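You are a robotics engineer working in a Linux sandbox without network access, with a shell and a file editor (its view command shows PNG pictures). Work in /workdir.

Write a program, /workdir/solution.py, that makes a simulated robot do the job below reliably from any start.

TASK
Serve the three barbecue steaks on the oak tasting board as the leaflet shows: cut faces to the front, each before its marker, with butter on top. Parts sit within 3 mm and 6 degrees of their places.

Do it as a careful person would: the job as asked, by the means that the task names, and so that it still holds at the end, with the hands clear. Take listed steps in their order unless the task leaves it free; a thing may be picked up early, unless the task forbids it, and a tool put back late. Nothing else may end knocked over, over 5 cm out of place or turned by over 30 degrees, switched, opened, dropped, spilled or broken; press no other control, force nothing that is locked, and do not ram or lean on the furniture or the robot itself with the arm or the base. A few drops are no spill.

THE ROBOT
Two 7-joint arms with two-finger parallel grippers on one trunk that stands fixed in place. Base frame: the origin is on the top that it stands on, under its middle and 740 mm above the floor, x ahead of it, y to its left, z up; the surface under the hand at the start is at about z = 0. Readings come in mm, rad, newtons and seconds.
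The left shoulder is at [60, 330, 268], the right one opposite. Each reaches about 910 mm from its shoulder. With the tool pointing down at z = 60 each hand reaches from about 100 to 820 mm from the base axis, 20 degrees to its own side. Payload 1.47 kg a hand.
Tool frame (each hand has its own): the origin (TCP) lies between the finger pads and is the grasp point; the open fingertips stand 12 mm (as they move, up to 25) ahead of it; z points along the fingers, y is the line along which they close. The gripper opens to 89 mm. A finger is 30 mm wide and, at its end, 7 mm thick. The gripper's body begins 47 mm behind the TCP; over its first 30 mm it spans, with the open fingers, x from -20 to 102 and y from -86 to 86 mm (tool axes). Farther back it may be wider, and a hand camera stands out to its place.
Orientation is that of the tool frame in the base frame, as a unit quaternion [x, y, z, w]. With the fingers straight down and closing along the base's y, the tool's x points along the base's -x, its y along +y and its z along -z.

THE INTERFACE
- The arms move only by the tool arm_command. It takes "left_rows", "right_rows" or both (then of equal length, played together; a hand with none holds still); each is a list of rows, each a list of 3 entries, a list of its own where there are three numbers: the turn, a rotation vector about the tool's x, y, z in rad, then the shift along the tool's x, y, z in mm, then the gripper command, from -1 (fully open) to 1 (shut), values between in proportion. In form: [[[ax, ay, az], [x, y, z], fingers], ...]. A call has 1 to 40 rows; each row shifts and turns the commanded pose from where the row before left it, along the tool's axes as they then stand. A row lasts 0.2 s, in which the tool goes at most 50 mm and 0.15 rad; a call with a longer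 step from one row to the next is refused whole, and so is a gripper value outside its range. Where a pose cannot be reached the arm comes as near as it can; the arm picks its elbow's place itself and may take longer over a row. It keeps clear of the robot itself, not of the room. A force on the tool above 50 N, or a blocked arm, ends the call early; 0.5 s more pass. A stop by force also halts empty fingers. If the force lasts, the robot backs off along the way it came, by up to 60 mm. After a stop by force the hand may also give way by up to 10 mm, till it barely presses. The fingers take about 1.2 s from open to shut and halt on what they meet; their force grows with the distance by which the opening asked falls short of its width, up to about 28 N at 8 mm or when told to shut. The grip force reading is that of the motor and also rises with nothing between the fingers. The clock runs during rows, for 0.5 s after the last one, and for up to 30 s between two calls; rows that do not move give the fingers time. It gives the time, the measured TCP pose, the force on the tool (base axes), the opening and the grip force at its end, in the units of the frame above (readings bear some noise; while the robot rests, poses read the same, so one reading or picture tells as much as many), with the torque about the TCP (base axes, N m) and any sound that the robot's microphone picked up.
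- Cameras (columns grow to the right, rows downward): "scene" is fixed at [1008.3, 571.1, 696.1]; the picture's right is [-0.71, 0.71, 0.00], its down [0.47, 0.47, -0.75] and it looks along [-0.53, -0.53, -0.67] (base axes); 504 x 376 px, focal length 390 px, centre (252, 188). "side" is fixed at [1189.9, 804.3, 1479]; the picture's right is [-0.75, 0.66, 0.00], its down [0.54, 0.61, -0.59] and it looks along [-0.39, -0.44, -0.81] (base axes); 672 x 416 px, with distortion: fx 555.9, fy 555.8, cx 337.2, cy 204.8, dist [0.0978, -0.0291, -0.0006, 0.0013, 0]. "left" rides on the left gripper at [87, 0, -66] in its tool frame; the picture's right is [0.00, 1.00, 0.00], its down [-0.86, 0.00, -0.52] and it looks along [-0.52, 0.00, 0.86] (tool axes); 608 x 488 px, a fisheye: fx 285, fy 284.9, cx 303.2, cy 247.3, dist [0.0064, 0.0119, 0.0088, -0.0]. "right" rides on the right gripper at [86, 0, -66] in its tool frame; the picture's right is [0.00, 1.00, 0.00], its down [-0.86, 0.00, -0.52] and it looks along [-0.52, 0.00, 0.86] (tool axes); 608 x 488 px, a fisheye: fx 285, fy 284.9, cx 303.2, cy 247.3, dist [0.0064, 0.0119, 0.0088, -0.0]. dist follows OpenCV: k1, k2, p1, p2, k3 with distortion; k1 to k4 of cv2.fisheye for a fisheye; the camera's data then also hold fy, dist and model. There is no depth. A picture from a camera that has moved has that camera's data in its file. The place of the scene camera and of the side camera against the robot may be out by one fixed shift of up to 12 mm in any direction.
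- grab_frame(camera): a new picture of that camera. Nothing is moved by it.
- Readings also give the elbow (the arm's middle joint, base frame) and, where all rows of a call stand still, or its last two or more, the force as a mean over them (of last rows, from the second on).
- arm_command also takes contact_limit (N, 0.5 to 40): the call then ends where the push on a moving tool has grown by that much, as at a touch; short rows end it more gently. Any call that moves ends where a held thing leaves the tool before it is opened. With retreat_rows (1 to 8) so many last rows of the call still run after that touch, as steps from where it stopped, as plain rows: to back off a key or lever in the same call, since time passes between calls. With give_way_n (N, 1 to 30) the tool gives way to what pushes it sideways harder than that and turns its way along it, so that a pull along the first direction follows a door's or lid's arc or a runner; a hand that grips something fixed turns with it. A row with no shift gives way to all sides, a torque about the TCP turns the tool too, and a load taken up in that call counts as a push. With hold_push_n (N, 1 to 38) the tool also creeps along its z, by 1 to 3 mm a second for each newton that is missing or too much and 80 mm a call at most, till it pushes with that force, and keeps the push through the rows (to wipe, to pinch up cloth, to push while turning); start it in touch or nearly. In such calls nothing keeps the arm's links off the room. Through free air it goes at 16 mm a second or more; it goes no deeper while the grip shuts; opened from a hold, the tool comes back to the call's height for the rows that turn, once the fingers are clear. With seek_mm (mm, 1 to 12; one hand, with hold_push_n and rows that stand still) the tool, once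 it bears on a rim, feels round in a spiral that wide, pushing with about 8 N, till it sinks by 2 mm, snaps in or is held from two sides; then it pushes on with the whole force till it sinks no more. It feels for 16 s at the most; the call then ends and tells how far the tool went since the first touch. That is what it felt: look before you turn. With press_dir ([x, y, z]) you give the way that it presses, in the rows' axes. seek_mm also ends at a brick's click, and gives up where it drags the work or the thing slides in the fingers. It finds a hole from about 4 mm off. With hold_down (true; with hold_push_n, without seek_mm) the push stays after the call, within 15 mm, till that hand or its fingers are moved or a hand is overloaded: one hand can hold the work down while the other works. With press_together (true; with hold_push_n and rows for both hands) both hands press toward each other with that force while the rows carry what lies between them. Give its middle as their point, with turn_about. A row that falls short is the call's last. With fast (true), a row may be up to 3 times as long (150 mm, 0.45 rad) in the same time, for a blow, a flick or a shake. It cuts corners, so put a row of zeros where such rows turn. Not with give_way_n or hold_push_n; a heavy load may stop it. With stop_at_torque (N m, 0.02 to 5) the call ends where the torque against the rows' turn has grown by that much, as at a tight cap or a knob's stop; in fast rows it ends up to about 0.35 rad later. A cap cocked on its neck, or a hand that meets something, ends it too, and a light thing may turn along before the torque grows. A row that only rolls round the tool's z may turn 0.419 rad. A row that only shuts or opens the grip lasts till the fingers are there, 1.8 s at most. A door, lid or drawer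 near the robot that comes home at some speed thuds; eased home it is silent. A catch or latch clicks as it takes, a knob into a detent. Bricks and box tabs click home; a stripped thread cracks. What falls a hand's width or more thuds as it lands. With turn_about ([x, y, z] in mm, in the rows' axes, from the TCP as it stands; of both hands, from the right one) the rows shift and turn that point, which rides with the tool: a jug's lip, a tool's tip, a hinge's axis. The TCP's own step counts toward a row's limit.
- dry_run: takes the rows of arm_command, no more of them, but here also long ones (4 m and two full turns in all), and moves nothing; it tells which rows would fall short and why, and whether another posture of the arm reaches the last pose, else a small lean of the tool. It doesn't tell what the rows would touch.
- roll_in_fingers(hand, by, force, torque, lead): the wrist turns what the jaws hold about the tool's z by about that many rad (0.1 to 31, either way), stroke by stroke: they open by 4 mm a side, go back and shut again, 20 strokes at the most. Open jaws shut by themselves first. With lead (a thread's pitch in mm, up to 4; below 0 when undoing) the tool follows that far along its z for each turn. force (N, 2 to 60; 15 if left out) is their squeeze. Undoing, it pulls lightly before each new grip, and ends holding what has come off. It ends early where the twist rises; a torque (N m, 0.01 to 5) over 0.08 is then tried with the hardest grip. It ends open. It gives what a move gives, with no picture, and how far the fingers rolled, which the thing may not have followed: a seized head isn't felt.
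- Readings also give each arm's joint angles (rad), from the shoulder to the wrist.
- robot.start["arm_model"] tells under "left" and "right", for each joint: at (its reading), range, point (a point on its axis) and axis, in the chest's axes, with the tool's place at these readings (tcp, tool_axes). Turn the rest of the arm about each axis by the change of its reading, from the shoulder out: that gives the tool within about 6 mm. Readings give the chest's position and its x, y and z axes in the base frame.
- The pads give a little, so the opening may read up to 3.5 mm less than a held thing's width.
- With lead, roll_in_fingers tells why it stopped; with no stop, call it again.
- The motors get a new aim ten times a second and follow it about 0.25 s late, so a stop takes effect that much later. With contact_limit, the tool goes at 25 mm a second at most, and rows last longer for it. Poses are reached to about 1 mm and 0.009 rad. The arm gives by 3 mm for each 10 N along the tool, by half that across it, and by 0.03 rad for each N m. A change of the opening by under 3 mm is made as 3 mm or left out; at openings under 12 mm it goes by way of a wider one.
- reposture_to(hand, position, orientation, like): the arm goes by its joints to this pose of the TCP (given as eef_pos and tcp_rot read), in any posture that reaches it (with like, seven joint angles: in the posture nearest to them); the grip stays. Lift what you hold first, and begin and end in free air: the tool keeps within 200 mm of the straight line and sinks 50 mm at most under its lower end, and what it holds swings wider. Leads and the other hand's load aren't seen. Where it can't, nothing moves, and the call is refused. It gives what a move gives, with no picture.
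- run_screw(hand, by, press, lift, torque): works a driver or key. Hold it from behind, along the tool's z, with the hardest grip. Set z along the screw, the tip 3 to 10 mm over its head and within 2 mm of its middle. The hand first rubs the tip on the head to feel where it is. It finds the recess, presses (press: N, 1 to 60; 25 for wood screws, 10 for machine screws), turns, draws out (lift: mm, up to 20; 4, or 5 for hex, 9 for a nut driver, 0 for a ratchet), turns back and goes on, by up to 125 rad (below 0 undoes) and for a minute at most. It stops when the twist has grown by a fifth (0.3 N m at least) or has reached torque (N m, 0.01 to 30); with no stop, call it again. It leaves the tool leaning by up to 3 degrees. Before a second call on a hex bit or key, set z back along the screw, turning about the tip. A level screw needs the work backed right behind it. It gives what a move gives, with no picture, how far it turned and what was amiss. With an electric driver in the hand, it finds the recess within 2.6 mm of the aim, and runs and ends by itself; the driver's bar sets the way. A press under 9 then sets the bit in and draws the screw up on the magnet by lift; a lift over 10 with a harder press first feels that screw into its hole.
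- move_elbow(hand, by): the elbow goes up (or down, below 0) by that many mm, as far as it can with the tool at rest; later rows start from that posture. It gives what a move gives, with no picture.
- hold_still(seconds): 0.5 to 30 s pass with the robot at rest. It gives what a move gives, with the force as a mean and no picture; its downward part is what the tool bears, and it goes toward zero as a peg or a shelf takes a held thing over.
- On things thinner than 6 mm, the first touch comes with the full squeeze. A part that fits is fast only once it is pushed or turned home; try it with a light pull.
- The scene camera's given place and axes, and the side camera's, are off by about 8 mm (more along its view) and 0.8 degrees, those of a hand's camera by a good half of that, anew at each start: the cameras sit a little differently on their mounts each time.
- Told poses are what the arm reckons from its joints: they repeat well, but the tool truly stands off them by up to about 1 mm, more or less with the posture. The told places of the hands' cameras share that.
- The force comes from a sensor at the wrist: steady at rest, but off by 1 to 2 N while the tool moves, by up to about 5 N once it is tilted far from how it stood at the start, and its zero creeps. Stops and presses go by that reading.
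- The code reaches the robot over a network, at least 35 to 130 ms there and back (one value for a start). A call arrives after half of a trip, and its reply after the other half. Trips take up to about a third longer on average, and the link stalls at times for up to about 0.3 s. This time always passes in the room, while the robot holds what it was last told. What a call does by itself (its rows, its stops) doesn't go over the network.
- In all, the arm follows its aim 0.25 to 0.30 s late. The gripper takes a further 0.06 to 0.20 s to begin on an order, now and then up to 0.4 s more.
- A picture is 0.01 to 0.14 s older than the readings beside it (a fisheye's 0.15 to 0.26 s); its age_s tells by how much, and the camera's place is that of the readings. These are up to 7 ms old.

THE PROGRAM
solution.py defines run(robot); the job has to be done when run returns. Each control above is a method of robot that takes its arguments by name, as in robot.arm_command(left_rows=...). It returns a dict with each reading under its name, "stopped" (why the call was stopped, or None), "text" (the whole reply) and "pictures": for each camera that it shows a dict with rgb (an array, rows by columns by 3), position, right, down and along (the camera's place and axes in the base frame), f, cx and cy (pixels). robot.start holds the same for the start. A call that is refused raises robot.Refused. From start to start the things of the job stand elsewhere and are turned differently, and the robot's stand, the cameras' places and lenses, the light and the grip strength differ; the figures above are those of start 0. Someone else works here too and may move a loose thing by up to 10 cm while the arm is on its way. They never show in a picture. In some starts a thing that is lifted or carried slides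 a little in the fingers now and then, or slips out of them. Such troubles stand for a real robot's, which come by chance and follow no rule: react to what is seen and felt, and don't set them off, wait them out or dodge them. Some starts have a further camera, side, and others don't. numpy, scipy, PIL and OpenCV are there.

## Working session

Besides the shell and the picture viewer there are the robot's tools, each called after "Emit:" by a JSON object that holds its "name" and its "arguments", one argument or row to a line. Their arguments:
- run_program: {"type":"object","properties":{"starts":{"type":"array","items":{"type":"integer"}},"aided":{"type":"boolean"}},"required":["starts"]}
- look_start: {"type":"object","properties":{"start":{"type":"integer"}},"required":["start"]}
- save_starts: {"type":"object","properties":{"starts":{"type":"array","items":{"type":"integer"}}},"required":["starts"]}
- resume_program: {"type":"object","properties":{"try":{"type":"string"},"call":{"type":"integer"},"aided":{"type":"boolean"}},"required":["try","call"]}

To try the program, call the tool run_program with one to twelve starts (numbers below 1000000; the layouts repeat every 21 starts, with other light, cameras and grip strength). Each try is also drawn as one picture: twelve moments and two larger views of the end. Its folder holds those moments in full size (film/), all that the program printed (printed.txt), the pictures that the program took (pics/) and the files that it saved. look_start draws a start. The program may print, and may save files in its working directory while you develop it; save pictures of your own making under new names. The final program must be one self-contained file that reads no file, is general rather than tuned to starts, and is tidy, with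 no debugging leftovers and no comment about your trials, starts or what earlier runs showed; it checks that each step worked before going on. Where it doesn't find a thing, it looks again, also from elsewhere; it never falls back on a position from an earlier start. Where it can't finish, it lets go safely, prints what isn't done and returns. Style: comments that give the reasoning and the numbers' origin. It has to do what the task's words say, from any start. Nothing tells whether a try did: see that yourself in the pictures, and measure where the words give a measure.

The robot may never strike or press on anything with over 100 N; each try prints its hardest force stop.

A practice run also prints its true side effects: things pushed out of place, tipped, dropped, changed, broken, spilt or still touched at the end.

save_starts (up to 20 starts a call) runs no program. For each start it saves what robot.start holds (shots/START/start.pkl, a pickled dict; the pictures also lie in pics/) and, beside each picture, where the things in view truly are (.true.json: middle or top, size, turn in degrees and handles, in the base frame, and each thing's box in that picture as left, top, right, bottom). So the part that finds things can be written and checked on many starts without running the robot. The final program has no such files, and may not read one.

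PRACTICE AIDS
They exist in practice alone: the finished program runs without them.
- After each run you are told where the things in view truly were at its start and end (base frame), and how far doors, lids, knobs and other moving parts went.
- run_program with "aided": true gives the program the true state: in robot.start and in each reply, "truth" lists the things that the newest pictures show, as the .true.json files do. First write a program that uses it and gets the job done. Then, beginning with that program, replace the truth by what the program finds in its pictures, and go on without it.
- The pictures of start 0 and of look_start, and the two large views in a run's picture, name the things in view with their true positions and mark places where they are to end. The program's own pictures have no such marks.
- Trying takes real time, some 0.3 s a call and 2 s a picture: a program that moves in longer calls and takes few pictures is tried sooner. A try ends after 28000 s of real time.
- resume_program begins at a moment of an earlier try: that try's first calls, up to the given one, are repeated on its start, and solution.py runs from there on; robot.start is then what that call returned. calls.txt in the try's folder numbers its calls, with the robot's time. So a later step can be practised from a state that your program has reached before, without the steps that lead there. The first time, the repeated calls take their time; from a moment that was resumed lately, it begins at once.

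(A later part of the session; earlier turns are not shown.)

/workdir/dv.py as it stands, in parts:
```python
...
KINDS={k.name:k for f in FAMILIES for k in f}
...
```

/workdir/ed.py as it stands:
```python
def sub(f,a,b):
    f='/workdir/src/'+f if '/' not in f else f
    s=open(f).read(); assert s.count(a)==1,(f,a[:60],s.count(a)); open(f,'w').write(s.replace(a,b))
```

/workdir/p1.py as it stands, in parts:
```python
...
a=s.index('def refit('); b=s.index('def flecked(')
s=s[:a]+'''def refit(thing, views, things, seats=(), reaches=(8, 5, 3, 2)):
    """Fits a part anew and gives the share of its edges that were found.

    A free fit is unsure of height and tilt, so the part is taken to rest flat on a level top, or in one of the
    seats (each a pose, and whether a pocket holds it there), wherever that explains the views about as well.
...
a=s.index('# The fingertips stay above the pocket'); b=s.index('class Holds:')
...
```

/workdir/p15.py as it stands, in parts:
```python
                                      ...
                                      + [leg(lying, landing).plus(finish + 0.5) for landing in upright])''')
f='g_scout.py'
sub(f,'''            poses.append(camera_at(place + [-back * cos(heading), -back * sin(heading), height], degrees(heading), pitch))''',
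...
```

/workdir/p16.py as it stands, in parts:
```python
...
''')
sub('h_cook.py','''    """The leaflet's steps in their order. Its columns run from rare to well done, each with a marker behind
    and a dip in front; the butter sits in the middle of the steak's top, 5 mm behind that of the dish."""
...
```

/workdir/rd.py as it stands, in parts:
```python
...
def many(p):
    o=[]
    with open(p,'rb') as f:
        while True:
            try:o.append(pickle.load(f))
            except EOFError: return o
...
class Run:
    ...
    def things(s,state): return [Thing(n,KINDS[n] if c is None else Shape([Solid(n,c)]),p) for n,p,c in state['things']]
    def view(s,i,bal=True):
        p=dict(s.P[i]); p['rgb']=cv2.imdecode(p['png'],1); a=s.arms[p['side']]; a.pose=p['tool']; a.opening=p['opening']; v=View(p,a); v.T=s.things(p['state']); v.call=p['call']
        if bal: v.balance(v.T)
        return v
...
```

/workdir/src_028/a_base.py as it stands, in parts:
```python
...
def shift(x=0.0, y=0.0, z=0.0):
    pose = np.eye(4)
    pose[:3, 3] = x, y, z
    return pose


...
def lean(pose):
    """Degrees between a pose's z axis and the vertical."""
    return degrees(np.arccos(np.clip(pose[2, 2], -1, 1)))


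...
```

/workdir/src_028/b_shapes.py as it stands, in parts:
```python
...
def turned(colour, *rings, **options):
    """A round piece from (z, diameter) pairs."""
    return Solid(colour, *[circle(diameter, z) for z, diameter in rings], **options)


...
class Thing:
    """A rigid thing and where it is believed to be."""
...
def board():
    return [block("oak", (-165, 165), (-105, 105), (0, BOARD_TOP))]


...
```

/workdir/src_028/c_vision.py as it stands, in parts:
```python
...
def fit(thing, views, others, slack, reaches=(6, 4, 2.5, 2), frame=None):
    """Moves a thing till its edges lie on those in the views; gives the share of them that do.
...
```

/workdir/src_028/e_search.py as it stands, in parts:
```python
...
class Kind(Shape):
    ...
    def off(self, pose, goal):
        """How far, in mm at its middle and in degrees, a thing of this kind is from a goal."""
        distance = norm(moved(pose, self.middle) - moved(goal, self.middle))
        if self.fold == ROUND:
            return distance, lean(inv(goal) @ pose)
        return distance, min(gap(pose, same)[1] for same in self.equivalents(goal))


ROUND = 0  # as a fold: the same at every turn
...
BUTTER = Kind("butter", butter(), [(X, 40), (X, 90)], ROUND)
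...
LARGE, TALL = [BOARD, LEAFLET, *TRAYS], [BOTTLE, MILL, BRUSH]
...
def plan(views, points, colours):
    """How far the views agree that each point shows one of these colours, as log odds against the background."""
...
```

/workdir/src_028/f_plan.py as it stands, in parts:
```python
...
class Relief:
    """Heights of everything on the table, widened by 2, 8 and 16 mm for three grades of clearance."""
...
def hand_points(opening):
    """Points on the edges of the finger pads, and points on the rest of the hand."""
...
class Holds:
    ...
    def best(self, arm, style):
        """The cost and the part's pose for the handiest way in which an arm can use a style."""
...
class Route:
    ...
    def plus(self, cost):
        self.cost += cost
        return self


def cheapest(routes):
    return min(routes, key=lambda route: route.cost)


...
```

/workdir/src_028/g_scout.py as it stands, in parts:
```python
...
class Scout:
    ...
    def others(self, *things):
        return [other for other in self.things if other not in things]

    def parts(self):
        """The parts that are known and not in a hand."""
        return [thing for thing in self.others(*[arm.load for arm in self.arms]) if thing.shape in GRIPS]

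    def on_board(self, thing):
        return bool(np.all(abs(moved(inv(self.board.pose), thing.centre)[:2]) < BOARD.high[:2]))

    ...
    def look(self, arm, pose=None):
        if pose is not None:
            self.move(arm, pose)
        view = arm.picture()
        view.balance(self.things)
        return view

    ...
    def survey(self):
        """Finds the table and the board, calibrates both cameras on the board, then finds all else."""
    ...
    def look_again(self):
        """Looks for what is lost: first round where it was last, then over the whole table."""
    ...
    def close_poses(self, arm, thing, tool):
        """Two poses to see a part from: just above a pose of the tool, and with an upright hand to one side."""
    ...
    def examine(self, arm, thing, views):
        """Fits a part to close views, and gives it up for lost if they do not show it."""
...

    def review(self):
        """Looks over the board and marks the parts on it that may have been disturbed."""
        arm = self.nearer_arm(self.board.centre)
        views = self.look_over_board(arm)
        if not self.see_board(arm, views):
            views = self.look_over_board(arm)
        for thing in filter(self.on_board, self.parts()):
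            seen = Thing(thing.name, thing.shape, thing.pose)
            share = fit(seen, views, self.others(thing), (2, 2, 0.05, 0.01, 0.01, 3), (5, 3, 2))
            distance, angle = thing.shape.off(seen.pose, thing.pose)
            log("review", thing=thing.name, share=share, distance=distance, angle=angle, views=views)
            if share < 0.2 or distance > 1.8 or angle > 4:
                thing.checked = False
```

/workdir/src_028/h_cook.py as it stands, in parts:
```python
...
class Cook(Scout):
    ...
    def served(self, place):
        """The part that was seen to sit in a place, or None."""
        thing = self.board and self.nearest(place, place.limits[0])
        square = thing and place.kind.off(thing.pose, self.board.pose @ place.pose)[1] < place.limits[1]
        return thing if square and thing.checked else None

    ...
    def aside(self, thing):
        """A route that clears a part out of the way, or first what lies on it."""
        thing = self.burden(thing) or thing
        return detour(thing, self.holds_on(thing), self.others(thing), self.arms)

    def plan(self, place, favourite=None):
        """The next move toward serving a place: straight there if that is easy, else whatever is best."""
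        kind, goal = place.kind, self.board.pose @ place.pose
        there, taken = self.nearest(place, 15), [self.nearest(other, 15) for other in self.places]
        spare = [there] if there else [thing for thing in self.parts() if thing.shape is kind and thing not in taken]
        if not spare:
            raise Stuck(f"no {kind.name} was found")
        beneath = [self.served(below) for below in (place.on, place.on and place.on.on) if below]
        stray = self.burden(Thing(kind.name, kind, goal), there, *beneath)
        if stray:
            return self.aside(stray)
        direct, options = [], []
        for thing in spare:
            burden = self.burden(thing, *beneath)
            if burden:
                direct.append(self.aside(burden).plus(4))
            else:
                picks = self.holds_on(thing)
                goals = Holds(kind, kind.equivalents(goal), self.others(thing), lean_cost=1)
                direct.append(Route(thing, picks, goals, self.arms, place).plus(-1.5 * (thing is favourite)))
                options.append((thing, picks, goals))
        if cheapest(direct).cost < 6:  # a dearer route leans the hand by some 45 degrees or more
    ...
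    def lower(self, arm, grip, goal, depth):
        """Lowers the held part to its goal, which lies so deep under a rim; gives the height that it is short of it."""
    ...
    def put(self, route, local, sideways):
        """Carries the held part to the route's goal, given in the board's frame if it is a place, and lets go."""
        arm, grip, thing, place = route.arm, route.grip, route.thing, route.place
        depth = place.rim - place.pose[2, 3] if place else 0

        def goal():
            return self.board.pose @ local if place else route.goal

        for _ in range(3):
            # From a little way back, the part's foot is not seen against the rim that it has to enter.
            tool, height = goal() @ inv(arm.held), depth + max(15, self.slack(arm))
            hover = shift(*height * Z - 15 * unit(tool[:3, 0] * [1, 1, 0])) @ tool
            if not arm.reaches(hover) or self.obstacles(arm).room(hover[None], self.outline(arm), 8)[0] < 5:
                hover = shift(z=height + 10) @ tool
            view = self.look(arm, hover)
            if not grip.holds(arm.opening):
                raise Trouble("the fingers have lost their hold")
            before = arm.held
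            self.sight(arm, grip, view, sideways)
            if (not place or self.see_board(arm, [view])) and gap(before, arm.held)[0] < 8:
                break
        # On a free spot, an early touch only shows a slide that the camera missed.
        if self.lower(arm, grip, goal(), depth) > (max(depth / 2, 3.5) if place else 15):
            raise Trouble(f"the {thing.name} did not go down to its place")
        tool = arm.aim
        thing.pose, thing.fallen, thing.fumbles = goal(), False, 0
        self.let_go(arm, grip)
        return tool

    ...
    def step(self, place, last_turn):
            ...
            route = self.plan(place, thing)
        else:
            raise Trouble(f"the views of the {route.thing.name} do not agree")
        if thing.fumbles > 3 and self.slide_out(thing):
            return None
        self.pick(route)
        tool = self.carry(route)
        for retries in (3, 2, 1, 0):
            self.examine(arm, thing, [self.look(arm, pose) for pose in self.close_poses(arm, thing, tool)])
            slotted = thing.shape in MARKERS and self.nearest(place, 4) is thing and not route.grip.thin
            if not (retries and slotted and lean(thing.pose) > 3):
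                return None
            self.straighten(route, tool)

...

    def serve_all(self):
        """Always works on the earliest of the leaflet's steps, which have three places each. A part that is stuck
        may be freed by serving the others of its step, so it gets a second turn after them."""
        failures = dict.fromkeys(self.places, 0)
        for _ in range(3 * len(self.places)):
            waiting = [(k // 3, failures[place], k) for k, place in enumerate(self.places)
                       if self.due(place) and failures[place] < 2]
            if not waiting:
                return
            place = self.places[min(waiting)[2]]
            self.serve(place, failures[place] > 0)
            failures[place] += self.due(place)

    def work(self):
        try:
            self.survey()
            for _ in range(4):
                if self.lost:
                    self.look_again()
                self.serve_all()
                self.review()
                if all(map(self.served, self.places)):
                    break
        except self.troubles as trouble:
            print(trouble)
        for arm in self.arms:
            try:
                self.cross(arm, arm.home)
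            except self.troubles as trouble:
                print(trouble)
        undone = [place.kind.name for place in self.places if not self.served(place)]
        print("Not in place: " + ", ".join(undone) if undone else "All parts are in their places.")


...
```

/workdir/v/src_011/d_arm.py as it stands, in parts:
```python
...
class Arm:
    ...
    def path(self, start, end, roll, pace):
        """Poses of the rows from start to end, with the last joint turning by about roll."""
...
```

View /workdir/v/a316.png

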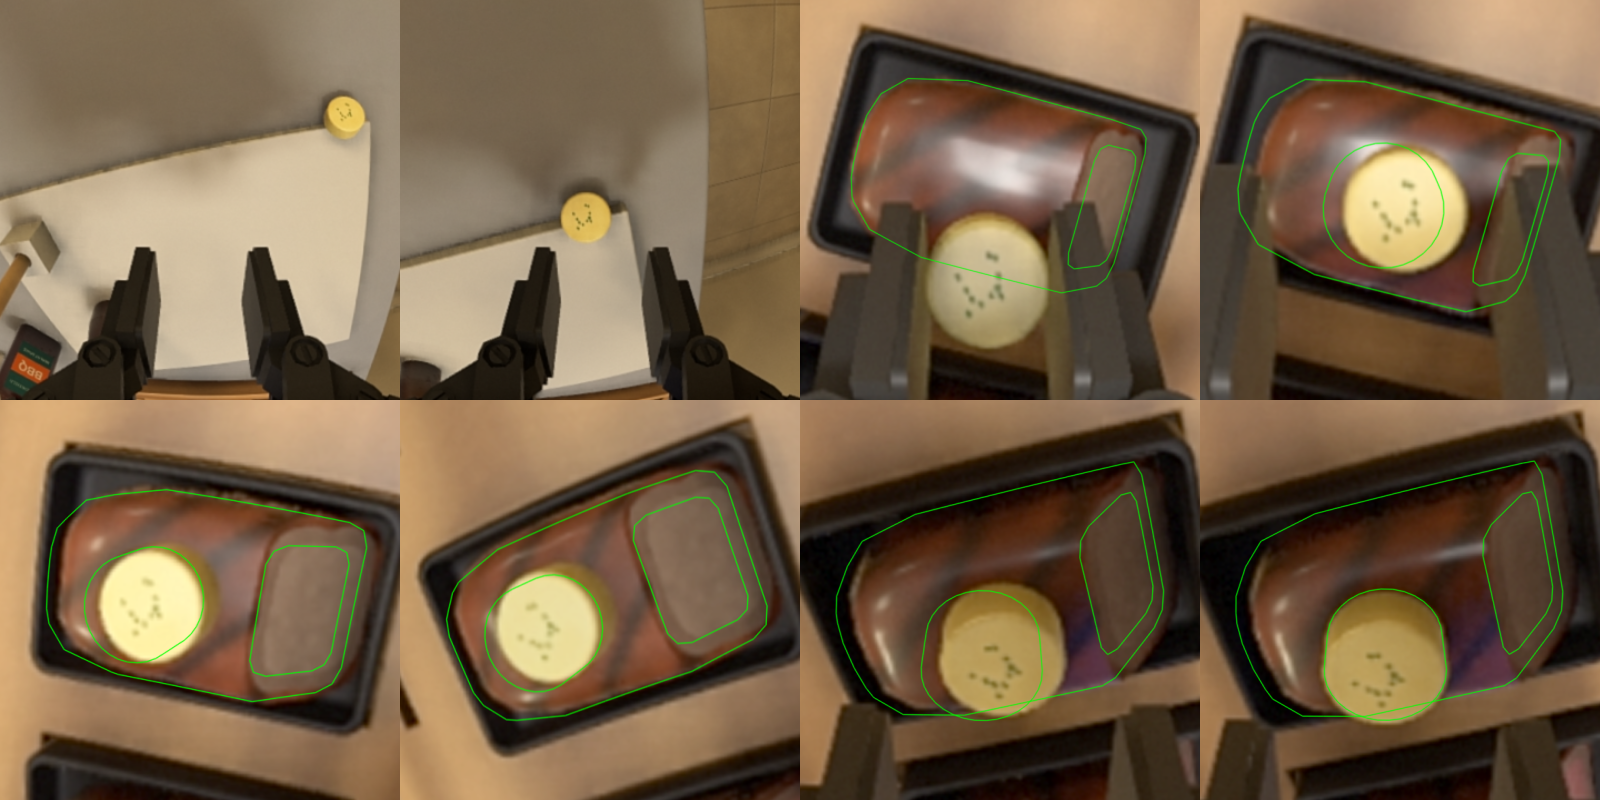

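```bash
cd /workdir && export OMP_NUM_THREADS=1 OPENBLAS_NUM_THREADS=1; ls runs | grep -v "^00" | cut -c1-3 | uniq -c | tr '\n' ' '; cat > t63.py <<'EOF'
from rd import *
rows=[]
for d in sorted(glob.glob('runs/0[123]*')):
    if not os.path.exists(d+'/events.pkl') or int(d[5:8])<int(sys.argv[1]): continue
    try: E=many(d+'/events.pkl')
    except Exception: continue
    for i,e in enumerate(E):
        if e['tag']=='felt':
            r=next((x for x in E[i::-1] if x['tag']=='route'),None)
            if not r or r['thing'][0]!='butter' or not r.get('direct'): continue
            s=next(x for x in E[i::-1] if x['tag']=='sight'); a=next((x for x in E[i:] if x['tag']=='examine'),None)
            if not a or not s['truth']: continue
            to=r['to']; g=lambda T:min([x for x in T if 'steak' in x['name']] or [None],key=lambda x:norm(np.array(x['centre'][:2])-to[:2,3]) if x else 0)
            p,q=g(s['truth']),g(a['truth'])
            if not p or not q or p['name']!=q['name']: continue
            st=[Thing(n,KINDS[n],P) for n,P,c in e['state']['things'] if 'steak' in n]; B=[P for n,P,c in e['state']['things'] if n=='board'][0]
            room=Relief(st).room(to[None],hand_points(24)[0],2)[0]
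            rows.append((180-lean(to),room,e['left'],e['force'][2],e['stopped'],norm(np.array(p['centre'])-q['centre']),abs((inv(B)@to)[1,1]),d[5:],e['call']))
print(len(rows))
R=np.array([r[:7] for r in rows],float)
for lo,hi in((0,5),(5,20),(20,35),(35,70)):
    m=(R[:,0]>=lo)&(R[:,0]<hi); print('lean',lo,hi,m.sum(),'room',np.percentile(R[m,1],[0,50,100]) if m.any() else '','stopped',R[m,4].sum(),'force',np.percentile(R[m,3],[50,90,100]) if m.any() else '','moved>0.5',(R[m,5]>.5).sum())
for r in rows:
    if r[5]>.3 or r[0]>20: print(*[f'{x:.1f}' for x in r[:7]],*r[7:])
EOF
python t63.py 16
```

```text
      7 010       1 011       1 012       1 013       2 014       2 015       4 016       6 017       2 018       2 019       2 020       2 021       2 022       2 023       2 024       8 025       4 026       6 027      10 028      11 029       2 030 90
lean 0 5 69 room [1.65 2.77 6.52] stopped 0.0 force [0.1 0.9 2.4] moved>0.5 0
lean 5 20 12 room [0.24 1.74 3.01] stopped 0.0 force [0.35 1.7  2.  ] moved>0.5 0
lean 20 35 8 room [1.12 1.52 2.76] stopped 0.0 force [1.05 2.16 2.3 ] moved>0.5 1
lean 35 70 1 room [2.73 2.73 2.73] stopped 1.0 force [0.7 0.7 0.7] moved>0.5 0
29.9 1.1 0.1 -0.5 0.0 0.0 0.0 016_start8 341
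30.0 1.4 0.2 2.3 0.0 0.0 0.0 017_start12 489
29.9 1.6 -0.1 0.1 0.0 0.0 0.0 017_start2 452
29.9 2.8 0.7 -0.4 0.0 0.0 0.9 017_start5 390
29.9 2.2 -0.1 1.0 0.0 0.0 0.9 025_start53 345
44.8 2.7 1.9 0.7 1.0 0.0 0.3 027_start29 364
29.8 1.5 0.3 1.1 0.0 0.0 0.0 027_start33 363
30.0 1.4 0.8 1.6 0.0 0.0 1.0 030_start316 381
30.1 2.2 1.0 2.1 0.0 1.4 0.9 030_start320 602
```

```bash
cd /workdir && grep -n "def mill" -B1 -A8 src/b_shapes.py; sed -n 32,60p src/e_search.py; cat ed.py; cat > t64.py <<'EOF'
# refit of the steak in the two views that check its butter
from rd import *
out=[]
for d in sys.argv[1:]:
    R=Run(d); E=R.E
    for i,e in enumerate(E):
        if e['tag']=='examine' and e['thing'][0]=='butter' and abs(e['at'][2,3]-48.5)<3 and E[i-1]['tag']=='board' and any(x['tag']=='felt' for x in E[i-3:i]):
            T=R.things(e['state']); V=[R.view(k) for k in e['views']]; b=min([t for t in T if t.name=='butter'],key=lambda t:norm(t.centre-e['thing'][1][:3,3])); b.pose=e['thing'][1]
            s=min([t for t in T if 'steak' in t.name],key=lambda t:norm(t.centre-b.centre)); g=Thing(s.name,s.shape,s.pose)
            sh=fit(g,V,[t for t in T if t is not s],(2,2,.05,.01,.01,3),(5,3,2)); print(d,s.name,f'{sh:.2f}',np.round(s.shape.off(g.pose,s.pose),1),flush=True)
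EOF
export OMP_NUM_THREADS=1 OPENBLAS_NUM_THREADS=1; ls -d runs/02[567]* runs/030* | sed 's/runs.//' | xargs -P 4 -n 5 python t64.py > o3.txt; awk '{print $4}' o3.txt | sort -n | tr '\n' ' '; echo; sed 's/.*\[//' o3.txt | awk '{print $1}' | sort -n | tr '\n' ' '; echo; sed 's/.*\[//; s/\]//' o3.txt | awk '{print $2}' | sort -n | tail -8 | tr '\n' ' '; grep 030 o3.txt
```

```text
128-
129:def mill():
130-    return [turned("walnut", (0, 37), (2.5, 41.8), (16.5, 41.8), (49, 32.9)),
131-            turned("walnut", (49, 32.9), (74, 39.8), (77, 26)),
132-            turned("walnut", (77, 26), (84, 38.4), (98.4, 38.4), (105.6, 23)), turned("walnut", (105.6, 7), (113.3, 7))]
133-
134-
135-def brush():
136-    return [turned("bristle", (97, 14.7), (114, 22), (125.5, 22.3), (129, 16.8)),
137-            turned("white", (83, 14.7), (97, 14.7)), turned("handle", (0, 8.5), (1.8, 11.8), (83, 11.8))]
ROUND = 0  # as a fold: the same at every turn
BOARD = Kind("board", board(), rims=RIMS)
LEAFLET = Kind("leaflet", leaflet())
TRAYS = [Kind("pine tray", pine_tray()), Kind("white tray", white_tray())]
DISH = Kind("dish", dish(), [], 2)
STEAKS = [Kind(f"{name} steak", steak(name), [(Y, 40), (Y, -40), (Y, 90), (Y, -90), (X, 180)])
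          for name in ("rare", "medium", "well")]
BUTTER = Kind("butter", butter(), [(X, 40), (X, 90)], ROUND)
MARKERS = [Kind(f"{name} marker", marker(colour), [(X, 90)], 2)
           for name, colour in (("rare", "red"), ("medium", "pink"), ("well", "brown"))]
DIPS = [Kind(f"{name} dip", dip(cup, filling), [(X, 20), (X, 90)], ROUND) for name, cup, filling in
        (("barbecue", "green", "barbecue"), ("chili", "white", "chili"), ("horseradish", "orange", "cream"))]
BOTTLE = Kind("bottle", bottle(), [(X, 90), (Y, 90)], 2)
MILL = Kind("mill", mill(), [(X, 91)], ROUND)
BRUSH = Kind("brush", brush(), [(X, 87.5)], ROUND)
# Things of one shape are looked for together and then told apart by their colours.
FAMILIES = [[BOARD], [LEAFLET], TRAYS[:1], TRAYS[1:], [DISH], STEAKS, [BUTTER], [BOTTLE], [MILL], [BRUSH], DIPS,
            MARKERS]
LARGE, TALL = [BOARD, LEAFLET, *TRAYS], [BOTTLE, MILL, BRUSH]
EVERYWHERE = (180, -660), (760, 660)  # the table's top in front of the robot, as far as the hands reach
RANDOM = np.random.default_rng(0)


def ground(places, things):
    """The height of the topmost known surface at each place."""
    sky = np.array([500, 0, 1e6])
    points = np.c_[places[:, :2], np.zeros(len(places))]
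    return norm(points - sky, axis=1) - first_hits(sky, points, things)[0]

def sub(f,a,b):
    f='/workdir/src/'+f if '/' not in f else f
    s=open(f).read(); assert s.count(a)==1,(f,a[:60],s.count(a)); open(f,'w').write(s.replace(a,b))
0.24 0.27 0.28 0.28 0.28 0.31 0.31 0.32 0.32 0.33 0.33 0.33 0.33 0.33 0.35 0.36 0.37 0.37 0.37 0.38 0.38 0.38 0.38 0.38 0.39 0.39 0.39 0.39 0.39 0.40 0.40 0.40 0.40 0.41 0.41 0.41 0.42 0.44 0.44 0.44 0.45 0.45 0.46 0.46 0.47 0.47 0.47 0.50 
0.1 0.1 0.1 0.2 0.2 0.2 0.2 0.2 0.2 0.2 0.2 0.2 0.3 0.3 0.3 0.3 0.3 0.3 0.4 0.4 0.4 0.4 0.4 0.5 0.5 0.5 0.5 0.5 0.5 0.6 0.6 0.6 0.6 0.6 0.7 0.7 0.7 0.8 0.8 0.9 1. 1. 1. 1. 1. 1.3 1.3 1.4 
1.6 1.8 1.9 2. 2.1 2.5 2.7 2.8 030_start316 rare steak 0.47 [0.6 0.2]
030_start316 medium steak 0.45 [0.2 0.4]
030_start316 well steak 0.50 [1.3 0.3]
030_start320 rare steak 0.27 [0.5 0.8]
030_start320 medium steak 0.35 [0.4 0.2]
030_start320 well steak 0.42 [0.7 0.3]
```

```bash
cd /workdir && cat > e5.py <<'EOF'
from ed import sub
sub('b_shapes.py','''    return [turned("walnut", (0, 37), (2.5, 41.8), (16.5, 41.8), (49, 32.9)),
            turned("walnut", (49, 32.9), (74, 39.8), (77, 26)),
            turned("walnut", (77, 26), (84, 38.4), (98.4, 38.4), (105.6, 23)), turned("walnut", (105.6, 7), (113.3, 7))]
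''','''    return [turned("walnut", (0, 37.7), (1.8, 41.2), (19.8, 41.2), (44.6, 31.9)),
            turned("walnut", (44.6, 31.9), (73.1, 39.4), (76.6, 25.5)),
            turned("walnut", (76.6, 25.5), (82, 39.1), (96.3, 39.1), (101.5, 30), (104, 12)),
            turned("walnut", (104, 10), (111, 6))]
''')
sub('e_search.py','[(X, 91)], ROUND)','[(X, 91.5)], ROUND)')
sub('g_scout.py','''    def review(self):
        """Looks over the board and marks the parts on it that may have been disturbed."""
''','''    def compare(self, things, views, within):
        """Marks for a closer look those of some parts that are not seen within so many mm of where they were."""
        for thing in things:
            seen = Thing(thing.name, thing.shape, thing.pose)
            share = fit(seen, views, self.others(thing), (2, 2, 0.05, 0.01, 0.01, 3), (5, 3, 2))
            distance, angle = thing.shape.off(seen.pose, thing.pose)
            log("review", thing=thing.name, share=share, distance=distance, angle=angle, views=views)
            if share < 0.2 or distance > within or angle > 4:
                thing.checked = False

    def review(self):
        """Looks over the board for parts that may have been disturbed."""
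''')
sub('g_scout.py','''        for thing in filter(self.on_board, self.parts()):
            seen = Thing(thing.name, thing.shape, thing.pose)
            share = fit(seen, views, self.others(thing), (2, 2, 0.05, 0.01, 0.01, 3), (5, 3, 2))
            distance, angle = thing.shape.off(seen.pose, thing.pose)
            log("review", thing=thing.name, share=share, distance=distance, angle=angle, views=views)
            if share < 0.2 or distance > 1.8 or angle > 4:
                thing.checked = False
''','''        self.compare(filter(self.on_board, self.parts()), views, 1.8)
''')
sub('h_cook.py','''    def plan(self, place, favourite=None):
        """The next move toward serving a place: straight there if that is easy, else whatever is best."""
''','''    def plan(self, place, favourite=None):
        """The next move toward serving a place. If there is none, a tall part that is already on the board may be
        what bars the hand, whose body stands out by 100 mm; then the nearest is taken off again."""
        route = self.best_move(place, favourite)
        if route.cost < np.inf or not route.thing.checked or place.kind in TALL:
            return route
        ends = np.array([route.thing.centre, (self.board.pose @ place.pose)[:3, 3]])
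        tall = {other: norm((ends - other.centre)[:, :2], axis=1).min()
                for other in self.parts() if other.shape in TALL and self.on_board(other)}
        return cheapest([route] + [self.aside(other).plus(tall[other]) for other in tall if tall[other] < 130])

    def best_move(self, place, favourite):
        """Straight to the place if that is easy, else by way of a free spot or after clearing something away."""
''')
sub('h_cook.py','''        # On a free spot, an early touch only shows a slide that the camera missed.
        if self.lower(arm, grip, goal(), depth) > (max(depth / 2, 3.5) if place else 15):
''','''        # The corner of a leaning pad comes so near the steak under the butter that it could drag it as it opens.
        clear = 1.5 if place and thing.shape is BUTTER and lean(tool) < 170 else 0
        # On a free spot, an early touch only shows a slide that the camera missed.
        if self.lower(arm, grip, shift(z=clear) @ goal(), depth) > (max(depth / 2, 3.5) if place else 15):
''')
sub('h_cook.py','''            self.examine(arm, thing, [self.look(arm, pose) for pose in self.close_poses(arm, thing, tool)])
            slotted =''','''            views = [self.look(arm, pose) for pose in self.close_poses(arm, thing, tool)]
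            self.examine(arm, thing, views)
            if route.place and thing.shape is BUTTER:  # nothing holds the steak under it in place
                self.compare([self.served(place.on)], views, 1.2)
            slotted =''')
sub('h_cook.py','''    def serve_all(self):
''','''    def serve_all(self, places):
''')
sub('h_cook.py','''        failures = dict.fromkeys(self.places, 0)
        for _ in range(3 * len(self.places)):
            waiting = [(k // 3, failures[place], k) for k, place in enumerate(self.places)
''','''        failures = dict.fromkeys(places, 0)
        for _ in range(3 * len(places)):
            waiting = [(k // 3, failures[place], k) for k, place in enumerate(places)
''')
sub('h_cook.py','place = self.places[min(waiting)[2]]','place = places[min(waiting)[2]]')
sub('h_cook.py','''    def work(self):
        try:
            self.survey()
            for _ in range(4):
                if self.lost:
                    self.look_again()
                self.serve_all()
                self.review()
                if all(map(self.served, self.places)):
                    break
''','''    def complete(self, places):
        """Serves some places, and goes over them again till a look over the whole board finds nothing amiss."""
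        for _ in range(4):
            if self.lost:
                self.look_again()
            self.serve_all(places)
            self.review()
            if all(map(self.served, places)):
                return

    def work(self):
        try:
            self.survey()
            # The tall parts bar the hand from their neighbours, so all else is made sure of before they go on.
            self.complete([place for place in self.places if place.kind not in TALL])
            self.complete(self.places)
''')
EOF
python e5.py && grep -n "served(place.on)\], views" -B6 -A6 src/h_cook.py
```

```text
327-        self.pick(route)
328-        tool = self.carry(route)
329-        for retries in (3, 2, 1, 0):
330-            views = [self.look(arm, pose) for pose in self.close_poses(arm, thing, tool)]
331-            self.examine(arm, thing, views)
332-            if route.place and thing.shape is BUTTER:  # nothing holds the steak under it in place
333:                self.compare([self.served(place.on)], views, 1.2)
334-            slotted = thing.shape in MARKERS and self.nearest(place, 4) is thing and not route.grip.thin
335-            if not (retries and slotted and lean(thing.pose) > 3):
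336-                return None
337-            self.straighten(route, tool)
338-
339-    def due(self, place):
```

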